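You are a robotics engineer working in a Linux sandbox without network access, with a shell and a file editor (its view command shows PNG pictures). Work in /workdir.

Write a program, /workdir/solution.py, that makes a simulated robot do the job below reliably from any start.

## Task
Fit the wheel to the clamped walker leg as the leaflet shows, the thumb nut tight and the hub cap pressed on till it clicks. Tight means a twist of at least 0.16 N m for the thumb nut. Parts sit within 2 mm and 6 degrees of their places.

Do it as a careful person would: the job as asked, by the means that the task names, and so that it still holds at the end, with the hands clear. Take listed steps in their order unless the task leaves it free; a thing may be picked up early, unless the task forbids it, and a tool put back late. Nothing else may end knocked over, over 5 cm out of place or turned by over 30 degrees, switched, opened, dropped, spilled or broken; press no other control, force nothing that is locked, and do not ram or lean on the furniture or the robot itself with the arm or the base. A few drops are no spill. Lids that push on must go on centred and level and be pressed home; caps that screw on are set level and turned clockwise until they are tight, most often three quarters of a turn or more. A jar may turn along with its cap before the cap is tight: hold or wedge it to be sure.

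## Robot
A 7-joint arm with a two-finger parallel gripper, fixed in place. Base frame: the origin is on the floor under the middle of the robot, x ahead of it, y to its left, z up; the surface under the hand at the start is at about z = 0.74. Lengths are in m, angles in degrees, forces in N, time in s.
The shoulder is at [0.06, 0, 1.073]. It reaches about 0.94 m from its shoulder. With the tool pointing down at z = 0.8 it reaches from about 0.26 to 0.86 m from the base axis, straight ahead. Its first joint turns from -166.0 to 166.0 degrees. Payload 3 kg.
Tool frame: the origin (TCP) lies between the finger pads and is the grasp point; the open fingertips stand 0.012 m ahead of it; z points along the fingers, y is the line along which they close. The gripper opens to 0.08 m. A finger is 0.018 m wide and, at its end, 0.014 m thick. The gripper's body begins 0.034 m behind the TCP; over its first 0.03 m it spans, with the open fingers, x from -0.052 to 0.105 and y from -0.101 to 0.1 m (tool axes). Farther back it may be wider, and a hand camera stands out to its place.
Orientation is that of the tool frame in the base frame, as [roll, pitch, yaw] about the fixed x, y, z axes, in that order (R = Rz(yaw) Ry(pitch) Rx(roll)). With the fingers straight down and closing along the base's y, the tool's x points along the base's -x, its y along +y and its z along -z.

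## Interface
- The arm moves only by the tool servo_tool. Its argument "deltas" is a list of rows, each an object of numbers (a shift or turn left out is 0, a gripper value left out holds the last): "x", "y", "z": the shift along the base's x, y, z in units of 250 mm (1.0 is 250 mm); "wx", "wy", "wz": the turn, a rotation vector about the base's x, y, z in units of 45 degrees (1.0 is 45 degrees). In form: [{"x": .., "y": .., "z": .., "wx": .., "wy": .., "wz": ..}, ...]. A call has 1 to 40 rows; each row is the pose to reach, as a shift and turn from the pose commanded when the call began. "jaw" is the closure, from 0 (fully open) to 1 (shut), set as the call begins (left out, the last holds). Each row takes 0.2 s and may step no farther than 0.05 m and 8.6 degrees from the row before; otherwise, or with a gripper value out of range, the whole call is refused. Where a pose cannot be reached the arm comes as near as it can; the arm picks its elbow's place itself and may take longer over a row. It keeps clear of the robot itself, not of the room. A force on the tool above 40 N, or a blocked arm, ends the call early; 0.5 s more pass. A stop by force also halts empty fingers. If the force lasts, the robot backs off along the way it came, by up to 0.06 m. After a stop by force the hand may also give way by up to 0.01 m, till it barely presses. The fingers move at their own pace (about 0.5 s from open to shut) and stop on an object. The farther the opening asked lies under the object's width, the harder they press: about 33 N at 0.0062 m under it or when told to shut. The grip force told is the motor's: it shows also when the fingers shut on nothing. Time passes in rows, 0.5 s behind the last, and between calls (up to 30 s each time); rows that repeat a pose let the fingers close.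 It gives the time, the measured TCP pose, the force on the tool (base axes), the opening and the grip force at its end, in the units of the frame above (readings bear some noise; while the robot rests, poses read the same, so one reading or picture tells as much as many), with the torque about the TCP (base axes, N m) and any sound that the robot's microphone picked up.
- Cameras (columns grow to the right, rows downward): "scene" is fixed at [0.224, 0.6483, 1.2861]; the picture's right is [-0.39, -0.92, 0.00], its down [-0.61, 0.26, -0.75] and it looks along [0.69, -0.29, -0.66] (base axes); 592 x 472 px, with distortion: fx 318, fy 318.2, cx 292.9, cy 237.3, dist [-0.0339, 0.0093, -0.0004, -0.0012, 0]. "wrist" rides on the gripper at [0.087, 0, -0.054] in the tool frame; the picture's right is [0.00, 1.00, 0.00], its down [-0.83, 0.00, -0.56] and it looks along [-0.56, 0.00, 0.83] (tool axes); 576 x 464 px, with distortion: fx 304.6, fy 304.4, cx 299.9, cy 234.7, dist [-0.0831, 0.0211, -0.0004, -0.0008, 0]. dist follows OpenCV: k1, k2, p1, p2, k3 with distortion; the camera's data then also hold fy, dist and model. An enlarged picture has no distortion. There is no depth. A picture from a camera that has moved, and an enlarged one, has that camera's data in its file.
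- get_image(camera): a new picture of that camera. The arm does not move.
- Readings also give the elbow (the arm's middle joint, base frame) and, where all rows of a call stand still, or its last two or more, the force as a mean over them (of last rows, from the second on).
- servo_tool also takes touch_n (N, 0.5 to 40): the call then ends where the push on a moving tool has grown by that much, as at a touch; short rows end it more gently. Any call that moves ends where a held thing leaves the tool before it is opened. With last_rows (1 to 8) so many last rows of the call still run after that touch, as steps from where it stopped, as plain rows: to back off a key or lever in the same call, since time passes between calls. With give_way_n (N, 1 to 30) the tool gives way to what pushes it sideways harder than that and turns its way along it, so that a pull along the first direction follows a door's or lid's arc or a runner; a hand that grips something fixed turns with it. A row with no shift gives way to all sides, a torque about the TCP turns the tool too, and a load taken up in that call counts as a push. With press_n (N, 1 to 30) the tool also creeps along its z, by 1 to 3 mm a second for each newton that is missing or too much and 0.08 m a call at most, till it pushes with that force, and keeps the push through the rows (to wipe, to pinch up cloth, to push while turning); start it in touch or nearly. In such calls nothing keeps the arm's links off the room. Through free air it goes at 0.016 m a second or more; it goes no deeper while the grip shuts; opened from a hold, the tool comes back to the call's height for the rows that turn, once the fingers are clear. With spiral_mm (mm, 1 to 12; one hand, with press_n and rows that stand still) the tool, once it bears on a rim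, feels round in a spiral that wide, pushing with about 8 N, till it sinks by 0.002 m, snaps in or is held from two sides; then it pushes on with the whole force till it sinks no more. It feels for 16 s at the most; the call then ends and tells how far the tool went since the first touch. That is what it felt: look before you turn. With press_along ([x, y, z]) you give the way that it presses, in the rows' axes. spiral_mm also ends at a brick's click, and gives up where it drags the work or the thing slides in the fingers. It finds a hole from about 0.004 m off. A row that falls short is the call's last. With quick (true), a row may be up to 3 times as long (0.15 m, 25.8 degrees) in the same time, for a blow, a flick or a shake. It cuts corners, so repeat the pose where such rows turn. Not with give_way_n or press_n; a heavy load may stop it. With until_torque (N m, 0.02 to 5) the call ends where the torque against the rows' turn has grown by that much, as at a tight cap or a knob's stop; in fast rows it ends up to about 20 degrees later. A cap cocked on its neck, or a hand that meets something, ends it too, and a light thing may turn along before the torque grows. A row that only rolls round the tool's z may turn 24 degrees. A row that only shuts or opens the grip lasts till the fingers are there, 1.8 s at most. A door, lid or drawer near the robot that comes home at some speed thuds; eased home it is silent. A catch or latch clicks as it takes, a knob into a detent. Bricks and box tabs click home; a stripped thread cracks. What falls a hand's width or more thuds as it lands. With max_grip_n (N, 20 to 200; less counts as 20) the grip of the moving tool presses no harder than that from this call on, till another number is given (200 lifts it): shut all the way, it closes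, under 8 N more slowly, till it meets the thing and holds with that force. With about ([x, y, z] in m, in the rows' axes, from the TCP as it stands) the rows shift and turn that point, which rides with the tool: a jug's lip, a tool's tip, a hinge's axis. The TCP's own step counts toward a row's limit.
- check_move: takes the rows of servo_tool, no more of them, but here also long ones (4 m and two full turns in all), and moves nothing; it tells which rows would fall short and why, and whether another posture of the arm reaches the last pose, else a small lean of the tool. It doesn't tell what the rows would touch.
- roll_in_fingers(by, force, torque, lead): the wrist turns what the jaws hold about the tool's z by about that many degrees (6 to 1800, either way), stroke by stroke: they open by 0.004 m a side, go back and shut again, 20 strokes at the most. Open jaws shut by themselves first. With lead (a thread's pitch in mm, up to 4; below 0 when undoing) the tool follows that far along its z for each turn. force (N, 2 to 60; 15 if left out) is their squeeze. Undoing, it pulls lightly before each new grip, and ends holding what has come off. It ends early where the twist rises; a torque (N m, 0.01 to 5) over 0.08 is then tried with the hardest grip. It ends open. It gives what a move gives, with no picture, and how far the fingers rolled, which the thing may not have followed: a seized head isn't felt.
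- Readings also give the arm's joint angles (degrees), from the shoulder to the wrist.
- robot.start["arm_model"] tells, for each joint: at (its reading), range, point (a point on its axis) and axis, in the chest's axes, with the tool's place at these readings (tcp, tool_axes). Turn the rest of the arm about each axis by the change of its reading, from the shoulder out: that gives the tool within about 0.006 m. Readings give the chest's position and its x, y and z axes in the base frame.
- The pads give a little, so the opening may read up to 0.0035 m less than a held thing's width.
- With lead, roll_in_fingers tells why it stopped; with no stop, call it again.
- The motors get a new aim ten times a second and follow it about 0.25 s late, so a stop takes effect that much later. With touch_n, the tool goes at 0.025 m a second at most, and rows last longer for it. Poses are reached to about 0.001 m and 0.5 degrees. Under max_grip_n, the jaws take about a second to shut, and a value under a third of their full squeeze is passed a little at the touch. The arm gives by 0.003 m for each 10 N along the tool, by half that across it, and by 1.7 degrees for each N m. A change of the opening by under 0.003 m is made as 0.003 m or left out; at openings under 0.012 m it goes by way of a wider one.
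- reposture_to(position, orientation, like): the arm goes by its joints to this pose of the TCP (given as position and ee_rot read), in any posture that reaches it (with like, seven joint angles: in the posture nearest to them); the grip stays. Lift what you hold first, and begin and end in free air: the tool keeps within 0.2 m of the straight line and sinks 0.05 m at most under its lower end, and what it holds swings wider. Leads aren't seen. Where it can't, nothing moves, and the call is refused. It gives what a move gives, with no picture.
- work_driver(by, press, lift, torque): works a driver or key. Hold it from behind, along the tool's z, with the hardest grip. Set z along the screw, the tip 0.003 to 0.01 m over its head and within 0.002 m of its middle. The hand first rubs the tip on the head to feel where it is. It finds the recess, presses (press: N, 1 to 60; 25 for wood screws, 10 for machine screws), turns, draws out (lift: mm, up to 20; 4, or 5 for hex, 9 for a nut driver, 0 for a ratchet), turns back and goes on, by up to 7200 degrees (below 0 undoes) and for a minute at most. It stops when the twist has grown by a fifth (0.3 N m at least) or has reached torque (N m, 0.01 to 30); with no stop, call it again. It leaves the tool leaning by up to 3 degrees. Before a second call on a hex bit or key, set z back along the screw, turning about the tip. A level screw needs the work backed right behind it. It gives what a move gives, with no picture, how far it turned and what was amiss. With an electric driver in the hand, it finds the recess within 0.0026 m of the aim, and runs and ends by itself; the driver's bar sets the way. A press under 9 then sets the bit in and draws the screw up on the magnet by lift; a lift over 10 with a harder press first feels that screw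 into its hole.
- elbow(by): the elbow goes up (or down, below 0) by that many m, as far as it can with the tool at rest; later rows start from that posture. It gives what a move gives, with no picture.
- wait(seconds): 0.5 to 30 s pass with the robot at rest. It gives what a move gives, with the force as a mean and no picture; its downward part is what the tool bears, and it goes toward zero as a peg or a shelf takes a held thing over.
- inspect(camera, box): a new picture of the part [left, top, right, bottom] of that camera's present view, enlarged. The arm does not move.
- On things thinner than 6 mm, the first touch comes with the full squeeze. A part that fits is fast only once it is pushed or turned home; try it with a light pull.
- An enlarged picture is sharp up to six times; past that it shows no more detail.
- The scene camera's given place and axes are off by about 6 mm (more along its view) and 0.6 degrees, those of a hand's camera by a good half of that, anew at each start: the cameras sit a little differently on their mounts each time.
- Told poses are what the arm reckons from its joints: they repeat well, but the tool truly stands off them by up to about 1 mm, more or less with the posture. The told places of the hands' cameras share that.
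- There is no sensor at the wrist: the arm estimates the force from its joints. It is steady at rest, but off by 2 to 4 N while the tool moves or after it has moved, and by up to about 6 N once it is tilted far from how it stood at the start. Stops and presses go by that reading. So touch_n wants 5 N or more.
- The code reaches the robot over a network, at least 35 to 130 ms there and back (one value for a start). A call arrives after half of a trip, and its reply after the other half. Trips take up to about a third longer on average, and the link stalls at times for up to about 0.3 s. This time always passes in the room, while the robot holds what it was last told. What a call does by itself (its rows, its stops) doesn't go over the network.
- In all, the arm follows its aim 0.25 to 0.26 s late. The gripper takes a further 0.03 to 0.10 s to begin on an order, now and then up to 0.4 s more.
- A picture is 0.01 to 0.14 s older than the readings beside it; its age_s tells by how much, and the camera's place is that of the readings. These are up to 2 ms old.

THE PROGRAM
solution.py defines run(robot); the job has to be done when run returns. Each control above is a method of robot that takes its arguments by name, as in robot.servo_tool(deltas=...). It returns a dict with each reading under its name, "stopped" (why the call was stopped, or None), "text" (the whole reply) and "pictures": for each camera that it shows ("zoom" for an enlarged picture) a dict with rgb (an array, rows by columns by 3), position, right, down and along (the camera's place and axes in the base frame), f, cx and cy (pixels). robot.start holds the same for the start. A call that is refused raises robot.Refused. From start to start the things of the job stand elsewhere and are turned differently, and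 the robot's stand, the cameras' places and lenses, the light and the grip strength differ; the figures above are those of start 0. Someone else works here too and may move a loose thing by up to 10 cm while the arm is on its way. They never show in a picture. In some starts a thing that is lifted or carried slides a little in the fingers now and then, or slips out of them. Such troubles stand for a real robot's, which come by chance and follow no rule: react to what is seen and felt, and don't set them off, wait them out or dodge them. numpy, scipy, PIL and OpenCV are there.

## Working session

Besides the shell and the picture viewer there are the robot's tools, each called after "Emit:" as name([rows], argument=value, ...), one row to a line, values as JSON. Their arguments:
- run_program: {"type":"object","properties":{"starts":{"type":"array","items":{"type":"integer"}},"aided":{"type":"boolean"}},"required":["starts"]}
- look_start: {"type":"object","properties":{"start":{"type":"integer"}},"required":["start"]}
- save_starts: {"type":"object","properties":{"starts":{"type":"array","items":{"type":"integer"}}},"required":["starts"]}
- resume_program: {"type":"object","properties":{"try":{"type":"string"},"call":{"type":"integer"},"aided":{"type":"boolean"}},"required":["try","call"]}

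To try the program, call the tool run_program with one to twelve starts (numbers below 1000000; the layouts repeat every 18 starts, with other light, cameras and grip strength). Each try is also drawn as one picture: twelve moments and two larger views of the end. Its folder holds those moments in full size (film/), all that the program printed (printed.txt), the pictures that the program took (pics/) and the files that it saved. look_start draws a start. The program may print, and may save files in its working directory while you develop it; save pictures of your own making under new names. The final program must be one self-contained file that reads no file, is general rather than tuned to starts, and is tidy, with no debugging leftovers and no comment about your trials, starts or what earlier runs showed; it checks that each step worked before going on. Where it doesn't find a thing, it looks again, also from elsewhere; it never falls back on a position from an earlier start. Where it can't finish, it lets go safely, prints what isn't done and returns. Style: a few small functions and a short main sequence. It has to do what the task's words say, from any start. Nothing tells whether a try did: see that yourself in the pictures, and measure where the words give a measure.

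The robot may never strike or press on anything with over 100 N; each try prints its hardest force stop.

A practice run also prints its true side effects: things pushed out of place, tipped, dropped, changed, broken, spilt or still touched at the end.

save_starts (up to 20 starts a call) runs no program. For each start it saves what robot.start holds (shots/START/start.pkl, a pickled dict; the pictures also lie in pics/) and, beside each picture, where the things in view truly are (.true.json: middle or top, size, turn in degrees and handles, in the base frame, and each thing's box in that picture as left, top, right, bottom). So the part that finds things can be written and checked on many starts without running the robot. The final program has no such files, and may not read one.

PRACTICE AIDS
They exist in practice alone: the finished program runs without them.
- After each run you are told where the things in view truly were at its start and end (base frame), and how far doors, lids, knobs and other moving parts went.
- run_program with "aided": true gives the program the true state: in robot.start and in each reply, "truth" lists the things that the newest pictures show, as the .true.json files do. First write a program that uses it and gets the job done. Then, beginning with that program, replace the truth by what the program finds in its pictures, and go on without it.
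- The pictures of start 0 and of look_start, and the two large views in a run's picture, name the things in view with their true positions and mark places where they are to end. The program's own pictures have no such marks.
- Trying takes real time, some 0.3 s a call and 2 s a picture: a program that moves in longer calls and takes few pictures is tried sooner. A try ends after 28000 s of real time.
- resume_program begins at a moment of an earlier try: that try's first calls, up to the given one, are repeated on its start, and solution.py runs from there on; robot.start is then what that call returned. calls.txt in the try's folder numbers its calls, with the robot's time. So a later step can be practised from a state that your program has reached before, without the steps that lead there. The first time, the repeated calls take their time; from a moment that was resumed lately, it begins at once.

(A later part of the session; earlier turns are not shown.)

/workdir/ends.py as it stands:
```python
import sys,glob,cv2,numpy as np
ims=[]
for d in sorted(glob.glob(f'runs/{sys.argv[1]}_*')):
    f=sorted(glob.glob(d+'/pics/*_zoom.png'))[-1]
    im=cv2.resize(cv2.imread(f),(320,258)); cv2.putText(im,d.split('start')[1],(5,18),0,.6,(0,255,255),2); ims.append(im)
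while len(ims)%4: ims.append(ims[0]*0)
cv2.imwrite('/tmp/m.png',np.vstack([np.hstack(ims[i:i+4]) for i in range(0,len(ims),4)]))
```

Emit:
run_program(starts=[810002,810003,810004,810006,810007,810008,810010,810011,810012,810015,810016,810018])

```text
start 810002: the program ran to its end; ended at 530 s after 255 calls; force stops 0; side effects: none; picture: runs/059_start810002/film.png
truly, at the start (base frame, m): spacer sleeve middle [0.44, 0.47, 0.756], turned -131.0 degrees; wheel bearing middle [0.405, 0.22, 0.759], turned -90.0 degrees; walker wheel middle [0.411, 0.609, 0.766], turned -162.0 degrees; wheel bearing middle [0.48, 0.22, 0.759], turned -90.0 degrees; brass washer middle [0.405, 0.295, 0.758], turned -90.0 degrees; thumb nut middle [0.379, 0.369, 0.755], turned 142.0 degrees; hub cap middle [0.441, 0.392, 0.757], turned -162.0 degrees; clamped walker leg middle [0.565, 0.333, 0.806], turned -90.0 degrees; day cup middle [0.56, 0.026, 0.755], turned -90.0 degrees; wheel kit board middle [0.48, 0.42, 0.75], turned -90.0 degrees; day cup middle [0.63, 0.047, 0.755], turned -90.0 degrees; day cup middle [0.56, -0.047, 0.755], turned -90.0 degrees
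truly, at the end (base frame, m): walker wheel middle [0.566, 0.441, 0.834], turned -163.0 degrees; hub cap middle [0.565, 0.44, 0.868], turned -162.0 degrees; clamped walker leg middle [0.565, 0.333, 0.806], turned -90.0 degrees; wheel kit board middle [0.48, 0.42, 0.75], turned -90.0 degrees; walker wheel leaflet middle [0.834, 0.415, 0.873], turned -97.0 degrees
The wheel is fitted, the thumb nut is tight and the hub cap has clicked on.

start 810003: the program ran to its end; ended at 515 s after 262 calls; force stops 0; side effects: none; picture: runs/059_start810003/film.png
truly, at the start (base frame, m): spacer sleeve middle [0.45, 0.546, 0.756], turned -179.0 degrees; wheel bearing middle [0.355, 0.37, 0.759], turned -90.0 degrees; walker wheel middle [0.329, 0.746, 0.766], turned 160.0 degrees; wheel bearing middle [0.43, 0.37, 0.759], turned -90.0 degrees; brass washer middle [0.355, 0.445, 0.758], turned -90.0 degrees; thumb nut middle [0.385, 0.529, 0.755], turned -63.0 degrees; hub cap middle [0.427, 0.617, 0.757], turned 128.0 degrees; clamped walker leg middle [0.515, 0.483, 0.806], turned -90.0 degrees; wheel kit board middle [0.43, 0.57, 0.75], turned -90.0 degrees; day cup middle [0.51, 0.176, 0.755], turned -90.0 degrees
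truly, at the end (base frame, m): walker wheel middle [0.515, 0.59, 0.834], turned 140.0 degrees; hub cap middle [0.515, 0.59, 0.868], turned 127.0 degrees; clamped walker leg middle [0.515, 0.483, 0.806], turned -90.0 degrees; wheel kit board middle [0.43, 0.57, 0.75], turned -90.0 degrees; walker wheel leaflet middle [0.795, 0.493, 0.873], turned -89.0 degrees
The wheel is fitted, the thumb nut is tight and the hub cap has clicked on.

start 810004: the program ran to its end; ended at 514 s after 253 calls; force stops 0; side effects: none; picture: runs/059_start810004/film.png
truly, at the start (base frame, m): spacer sleeve middle [0.439, 0.433, 0.756], turned 121.0 degrees; wheel bearing middle [0.455, 0.27, 0.759], turned -90.0 degrees; walker wheel middle [0.469, 0.597, 0.766], turned -86.0 degrees; wheel bearing middle [0.53, 0.27, 0.759], turned -90.0 degrees; brass washer middle [0.455, 0.345, 0.758], turned -90.0 degrees; thumb nut middle [0.497, 0.396, 0.755], turned -108.0 degrees; hub cap middle [0.542, 0.477, 0.757], turned 2.0 degrees; day cup middle [0.61, 0.003, 0.755], turned -90.0 degrees; day cup middle [0.61, 0.076, 0.755], turned -90.0 degrees; day cup middle [0.61, -0.07, 0.755], turned -90.0 degrees; day cup middle [0.68, 0.025, 0.755], turned -90.0 degrees; day cup middle [0.68, -0.047, 0.755], turned -90.0 degrees; day cup middle [0.68, 0.097, 0.755], turned -90.0 degrees; timer battery middle [0.76, 0.037, 0.769], turned -90.0 degrees; timer battery middle [0.76, 0.083, 0.769], turned -90.0 degrees; day cup middle [0.753, -0.05, 0.755], turned -90.0 degrees
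truly, at the end (base frame, m): walker wheel middle [0.615, 0.49, 0.834], turned -86.0 degrees; hub cap middle [0.615, 0.49, 0.868], turned 2.0 degrees; clamped walker leg middle [0.615, 0.383, 0.806], turned -90.0 degrees; wheel kit board middle [0.53, 0.47, 0.75], turned -90.0 degrees; walker wheel leaflet middle [0.848, 0.477, 0.873], turned -81.0 degrees
The wheel is fitted, the thumb nut is tight and the hub cap has clicked on.

start 810006: the program ran to its end; ended at 535 s after 255 calls; force stops 0; side effects: none; picture: runs/059_start810006/film.png
truly, at the start (base frame, m): spacer sleeve middle [0.38, 0.449, 0.756], turned -17.0 degrees; wheel bearing middle [0.405, 0.22, 0.759], turned -90.0 degrees; walker wheel middle [0.505, 0.608, 0.766], turned -136.0 degrees; wheel bearing middle [0.48, 0.22, 0.759], turned -90.0 degrees; brass washer middle [0.405, 0.295, 0.758], turned -90.0 degrees; thumb nut middle [0.444, 0.409, 0.755], turned 132.0 degrees; hub cap middle [0.47, 0.476, 0.757], turned 133.0 degrees; day cup middle [0.56, 0.026, 0.755], turned -90.0 degrees; day cup middle [0.63, 0.047, 0.755], turned -90.0 degrees; day cup middle [0.56, -0.047, 0.755], turned -90.0 degrees; day cup middle [0.63, -0.025, 0.755], turned -90.0 degrees; timer battery middle [0.71, 0.033, 0.769], turned -90.0 degrees; day cup middle [0.56, -0.12, 0.755], turned -90.0 degrees; timer battery middle [0.71, -0.013, 0.769], turned -90.0 degrees; clamped walker leg middle [0.565, 0.332, 0.806], turned -90.0 degrees; day cup middle [0.63, -0.097, 0.755], turned -90.0 degrees
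truly, at the end (base frame, m): walker wheel middle [0.565, 0.44, 0.834], turned -136.0 degrees; hub cap middle [0.565, 0.44, 0.868], turned 113.0 degrees; clamped walker leg middle [0.565, 0.333, 0.806], turned -90.0 degrees; wheel kit board middle [0.48, 0.42, 0.75], turned -90.0 degrees; walker wheel leaflet middle [0.811, 0.35, 0.873], turned -74.0 degrees
The wheel is fitted, the thumb nut is tight and the hub cap has clicked on.

start 810007: the program ran to its end; ended at 562 s after 280 calls; force stops 0; side effects: none; picture: runs/059_start810007/film.png
truly, at the start (base frame, m): spacer sleeve middle [0.489, 0.441, 0.756], turned -110.0 degrees; wheel bearing middle [0.405, 0.22, 0.759], turned -90.0 degrees; walker wheel middle [0.415, 0.565, 0.766], turned -34.0 degrees; wheel bearing middle [0.48, 0.22, 0.759], turned -90.0 degrees; brass washer middle [0.405, 0.295, 0.758], turned -90.0 degrees; thumb nut middle [0.411, 0.342, 0.755], turned -177.0 degrees; hub cap middle [0.487, 0.335, 0.757], turned -56.0 degrees; day cup middle [0.56, -0.047, 0.755], turned -90.0 degrees; day cup middle [0.56, 0.026, 0.755], turned -90.0 degrees; day cup middle [0.56, -0.12, 0.755], turned -90.0 degrees; day cup middle [0.63, -0.025, 0.755], turned -90.0 degrees; day cup middle [0.63, 0.047, 0.755], turned -90.0 degrees; day cup middle [0.63, -0.097, 0.755], turned -90.0 degrees; timer battery middle [0.71, -0.013, 0.769], turned -90.0 degrees; timer battery middle [0.71, 0.033, 0.769], turned -90.0 degrees; battery block middle [0.71, 0.01, 0.749], turned -90.0 degrees
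truly, at the end (base frame, m): walker wheel middle [0.565, 0.441, 0.834], turned -37.0 degrees; hub cap middle [0.565, 0.44, 0.868], turned -56.0 degrees; clamped walker leg middle [0.565, 0.333, 0.806], turned -90.0 degrees; wheel kit board middle [0.48, 0.42, 0.75], turned -90.0 degrees; walker wheel leaflet middle [0.84, 0.403, 0.873], turned -87.0 degrees
Another attempt is needed: the wheel is not in the fingers.
The wheel is fitted, the thumb nut is tight and the hub cap has clicked on.

start 810008: the program ran to its end; ended at 517 s after 257 calls; force stops 0; side effects: none; picture: runs/059_start810008/film.png
truly, at the start (base frame, m): spacer sleeve middle [0.392, 0.336, 0.756], turned 55.0 degrees; wheel bearing middle [0.405, 0.17, 0.759], turned -90.0 degrees; walker wheel middle [0.372, 0.545, 0.766], turned 62.0 degrees; wheel bearing middle [0.48, 0.17, 0.759], turned -90.0 degrees; brass washer middle [0.405, 0.245, 0.758], turned -90.0 degrees; thumb nut middle [0.454, 0.331, 0.755], turned 130.0 degrees; hub cap middle [0.468, 0.423, 0.757], turned 66.0 degrees; day cup middle [0.56, -0.024, 0.755], turned -90.0 degrees; day cup middle [0.56, -0.097, 0.755], turned -90.0 degrees; day cup middle [0.63, -0.003, 0.755], turned -90.0 degrees; clamped walker leg middle [0.565, 0.282, 0.806], turned -90.0 degrees; day cup middle [0.63, -0.075, 0.755], turned -90.0 degrees; day cup middle [0.56, -0.17, 0.755], turned -90.0 degrees; timer battery middle [0.71, -0.017, 0.769], turned -90.0 degrees; timer battery middle [0.71, -0.063, 0.769], turned -90.0 degrees; day cup middle [0.63, -0.147, 0.755], turned -90.0 degrees
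truly, at the end (base frame, m): walker wheel middle [0.565, 0.39, 0.834], turned 61.0 degrees; hub cap middle [0.565, 0.39, 0.868], turned 66.0 degrees; clamped walker leg middle [0.565, 0.283, 0.806], turned -90.0 degrees; wheel kit board middle [0.48, 0.37, 0.75], turned -90.0 degrees; walker wheel leaflet middle [0.852, 0.333, 0.873], turned -105.0 degrees
The wheel is fitted, the thumb nut is tight and the hub cap has clicked on.

start 810010: the program ran to its end; ended at 508 s after 261 calls; force stops 0; side effects: none; picture: runs/059_start810010/film.png
truly, at the start (base frame, m): spacer sleeve middle [0.391, 0.424, 0.756], turned 100.0 degrees; wheel bearing middle [0.355, 0.22, 0.759], turned -90.0 degrees; walker wheel middle [0.42, 0.622, 0.766], turned -109.0 degrees; wheel bearing middle [0.43, 0.22, 0.759], turned -90.0 degrees; brass washer middle [0.355, 0.295, 0.758], turned -90.0 degrees; thumb nut middle [0.402, 0.475, 0.755], turned 85.0 degrees; hub cap middle [0.425, 0.32, 0.757], turned -90.0 degrees
truly, at the end (base frame, m): walker wheel middle [0.516, 0.44, 0.834], turned -108.0 degrees; hub cap middle [0.515, 0.44, 0.868], turned -106.0 degrees; clamped walker leg middle [0.515, 0.332, 0.806], turned -90.0 degrees; wheel kit board middle [0.43, 0.42, 0.75], turned -90.0 degrees; walker wheel leaflet middle [0.75, 0.497, 0.873], turned -92.0 degrees
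The wheel is fitted, the thumb nut is tight and the hub cap has clicked on.

start 810011: the program ran to its end; ended at 907 s after 583 calls; force stops 0; side effects: none; picture: runs/059_start810011/film.png
truly, at the start (base frame, m): spacer sleeve middle [0.58, 0.423, 0.756], turned 142.0 degrees; wheel bearing middle [0.505, 0.22, 0.759], turned -90.0 degrees; walker wheel middle [0.483, 0.528, 0.766], turned 178.0 degrees; wheel bearing middle [0.58, 0.22, 0.759], turned -90.0 degrees; brass washer middle [0.505, 0.295, 0.758], turned -90.0 degrees; thumb nut middle [0.505, 0.427, 0.755], turned 54.0 degrees; hub cap middle [0.575, 0.32, 0.757], turned -90.0 degrees
truly, at the end (base frame, m): walker wheel middle [0.666, 0.44, 0.834], turned 173.0 degrees; hub cap middle [0.665, 0.44, 0.868], turned -90.0 degrees; clamped walker leg middle [0.665, 0.333, 0.806], turned -90.0 degrees; wheel kit board middle [0.58, 0.42, 0.75], turned -90.0 degrees; walker wheel leaflet middle [0.947, 0.437, 0.873], turned -109.0 degrees
Another attempt is needed: the wheel is not in the fingers.
Another attempt is needed: the thumb nut is not in the fingers.
Another attempt is needed: the thumb nut is not in the fingers.
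Another attempt is needed: the thumb nut had fallen over and was turned.
The wheel is fitted, the thumb nut is tight and the hub cap has clicked on.

start 810012: the program ran to its end; ended at 588 s after 302 calls; force stops 0; side effects: none; picture: runs/059_start810012/film.png
truly, at the start (base frame, m): spacer sleeve middle [0.53, 0.58, 0.756], turned -91.0 degrees; wheel bearing middle [0.455, 0.32, 0.759], turned -90.0 degrees; walker wheel middle [0.457, 0.693, 0.766], turned 6.0 degrees; wheel bearing middle [0.53, 0.32, 0.759], turned -90.0 degrees; brass washer middle [0.455, 0.395, 0.758], turned -90.0 degrees; thumb nut middle [0.472, 0.456, 0.755], turned 77.0 degrees; hub cap middle [0.527, 0.499, 0.757], turned 73.0 degrees
truly, at the end (base frame, m): walker wheel middle [0.616, 0.54, 0.834], turned -24.0 degrees; hub cap middle [0.615, 0.54, 0.868], turned 85.0 degrees; clamped walker leg middle [0.615, 0.433, 0.806], turned -90.0 degrees; wheel kit board middle [0.53, 0.52, 0.75], turned -90.0 degrees; walker wheel leaflet middle [0.846, 0.632, 0.873], turned -82.0 degrees
Another attempt is needed: the bearing is not in the fingers.
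Another attempt is needed: the hub cap is not in the fingers.
The wheel is fitted, the thumb nut is tight and the hub cap has clicked on.

start 810015: the program ran to its end; ended at 545 s after 287 calls; force stops 0; side effects: none; picture: runs/059_start810015/film.png
truly, at the start (base frame, m): spacer sleeve middle [0.53, 0.406, 0.756], turned 19.0 degrees; wheel bearing middle [0.555, 0.22, 0.759], turned -90.0 degrees; walker wheel middle [0.525, 0.626, 0.766], turned -163.0 degrees; wheel bearing middle [0.63, 0.22, 0.759], turned -90.0 degrees; brass washer middle [0.555, 0.295, 0.758], turned -90.0 degrees; thumb nut middle [0.621, 0.427, 0.755], turned -167.0 degrees; hub cap middle [0.629, 0.488, 0.757], turned 141.0 degrees; wheel kit board middle [0.63, 0.42, 0.75], turned -90.0 degrees; clamped walker leg middle [0.715, 0.333, 0.806], turned -90.0 degrees; day cup middle [0.71, 0.026, 0.755], turned -90.0 degrees
truly, at the end (base frame, m): walker wheel middle [0.715, 0.441, 0.834], turned -163.0 degrees; hub cap middle [0.715, 0.44, 0.868], turned 142.0 degrees; clamped walker leg middle [0.715, 0.333, 0.806], turned -90.0 degrees; wheel kit board middle [0.63, 0.42, 0.75], turned -90.0 degrees; walker wheel leaflet middle [0.994, 0.439, 0.873], turned -100.0 degrees
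The wheel is fitted, the thumb nut is tight and the hub cap has clicked on.

start 810016: the program ran to its end; ended at 527 s after 273 calls; force stops 0; side effects: none; picture: runs/059_start810016/film.png
truly, at the start (base frame, m): spacer sleeve middle [0.5, 0.415, 0.756], turned -23.0 degrees; wheel bearing middle [0.405, 0.17, 0.759], turned -90.0 degrees; walker wheel middle [0.488, 0.533, 0.766], turned -56.0 degrees; wheel bearing middle [0.48, 0.17, 0.759], turned -90.0 degrees; brass washer middle [0.405, 0.245, 0.758], turned -90.0 degrees; thumb nut middle [0.388, 0.321, 0.755], turned 29.0 degrees; hub cap middle [0.457, 0.329, 0.757], turned -144.0 degrees; clamped walker leg middle [0.565, 0.282, 0.806], turned -90.0 degrees; wheel kit board middle [0.48, 0.37, 0.75], turned -90.0 degrees; day cup middle [0.56, -0.024, 0.755], turned -90.0 degrees; day cup middle [0.63, -0.003, 0.755], turned -90.0 degrees
truly, at the end (base frame, m): walker wheel middle [0.566, 0.39, 0.834], turned -56.0 degrees; hub cap middle [0.565, 0.39, 0.868], turned -134.0 degrees; clamped walker leg middle [0.565, 0.282, 0.806], turned -90.0 degrees; wheel kit board middle [0.48, 0.37, 0.75], turned -90.0 degrees; walker wheel leaflet middle [0.816, 0.472, 0.873], turned -83.0 degrees
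The wheel is fitted, the thumb nut is tight and the hub cap has clicked on.

start 810018: the program ran to its end; ended at 502 s after 255 calls; force stops 0; side effects: none; picture: runs/059_start810018/film.png
truly, at the start (base frame, m): spacer sleeve middle [0.529, 0.388, 0.756], turned 49.0 degrees; wheel bearing middle [0.455, 0.22, 0.759], turned -90.0 degrees; walker wheel middle [0.522, 0.63, 0.766], turned -5.0 degrees; wheel bearing middle [0.53, 0.22, 0.759], turned -90.0 degrees; brass washer middle [0.455, 0.295, 0.758], turned -90.0 degrees; thumb nut middle [0.518, 0.502, 0.755], turned 47.0 degrees; hub cap middle [0.525, 0.32, 0.757], turned -90.0 degrees; clamped walker leg middle [0.615, 0.332, 0.806], turned -90.0 degrees; wheel kit board middle [0.53, 0.42, 0.75], turned -90.0 degrees; day cup middle [0.61, 0.026, 0.755], turned -90.0 degrees; day cup middle [0.68, 0.047, 0.755], turned -90.0 degrees
truly, at the end (base frame, m): walker wheel middle [0.615, 0.439, 0.834], turned -4.0 degrees; hub cap middle [0.615, 0.44, 0.868], turned -90.0 degrees; clamped walker leg middle [0.615, 0.333, 0.806], turned -90.0 degrees; wheel kit board middle [0.53, 0.42, 0.75], turned -90.0 degrees; walker wheel leaflet middle [0.896, 0.491, 0.873], turned -77.0 degrees
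The wheel is fitted, the thumb nut is tight and the hub cap has clicked on.
```

```bash
cd /workdir && cmp solution.py runs/059_start810018/solution.py && wc -l solution.py && grep -H "Another" runs/05[679]_*/printed.txt | sed 's#runs/##; s#/printed.txt:Another attempt is needed##'; grep -l "not in the fingers" runs/05[679]_*/printed.txt | wc -l; cat runs/05[679]_*/printed.txt | grep -c "not in the fingers"; python3 ends.py 059
```

```text
1247 solution.py
056_start8101: the hub cap is not in the fingers.
056_start8102: the spacer sleeve is not in the fingers.
056_start8102: the spacer sleeve is not in the fingers.
056_start8102: the thumb nut is not in the fingers.
056_start8102: the thumb nut had fallen over and was turned.
056_start8106: the hub cap is not in the fingers.
057_start270013: the fingers met something beside the spacer sleeve.
057_start8112: the washer is not in the fingers.
059_start810007: the wheel is not in the fingers.
059_start810011: the wheel is not in the fingers.
059_start810011: the thumb nut is not in the fingers.
059_start810011: the thumb nut is not in the fingers.
059_start810011: the thumb nut had fallen over and was turned.
059_start810012: the bearing is not in the fingers.
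059_start810012: the hub cap is not in the fingers.
7
12
```

View /tmp/m.png

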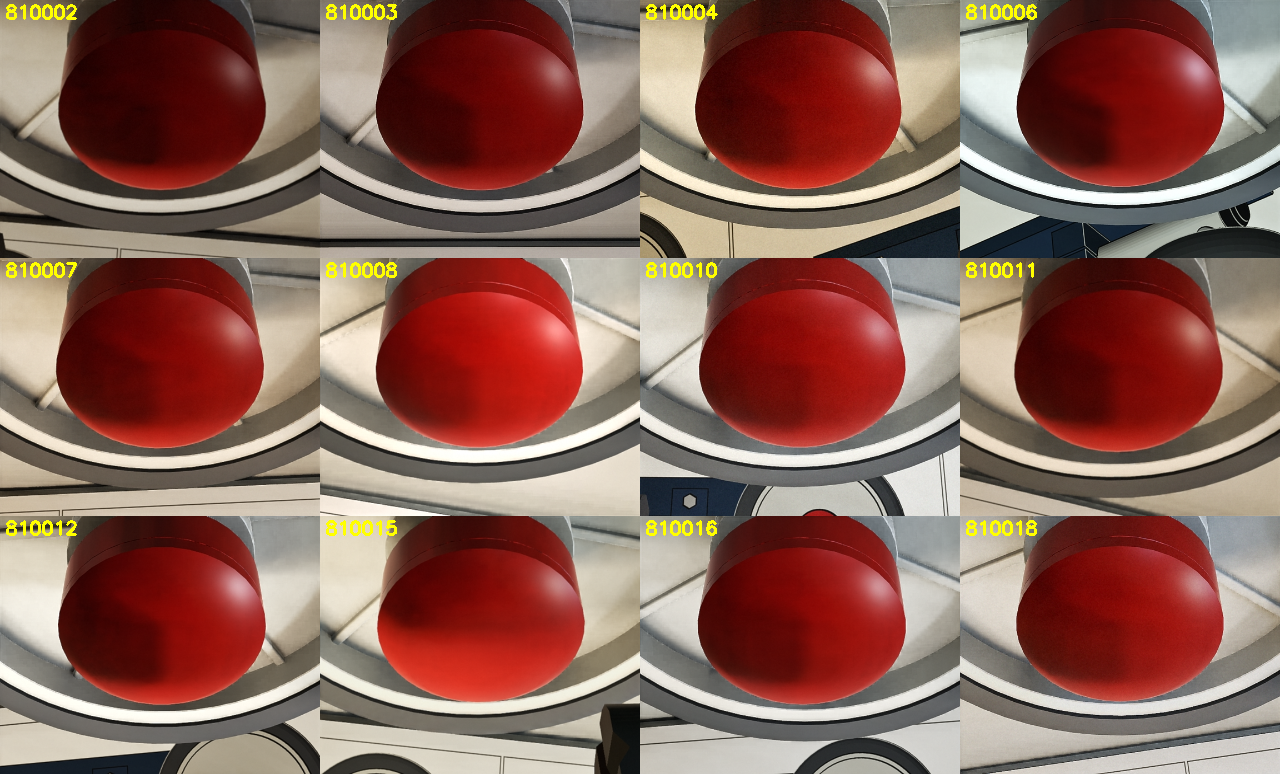

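View /workdir/runs/059_start810011/film.png

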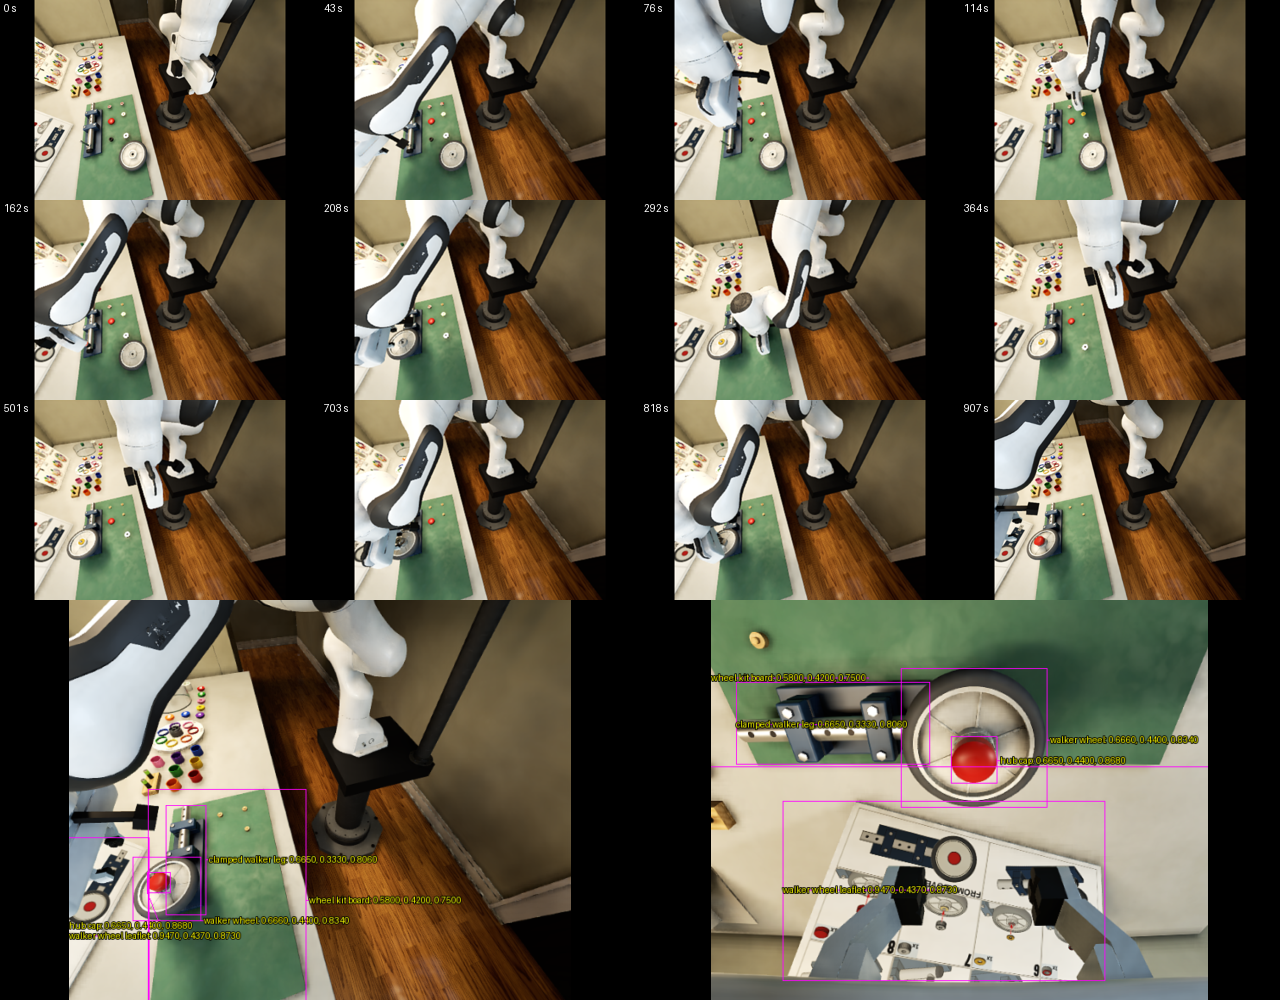

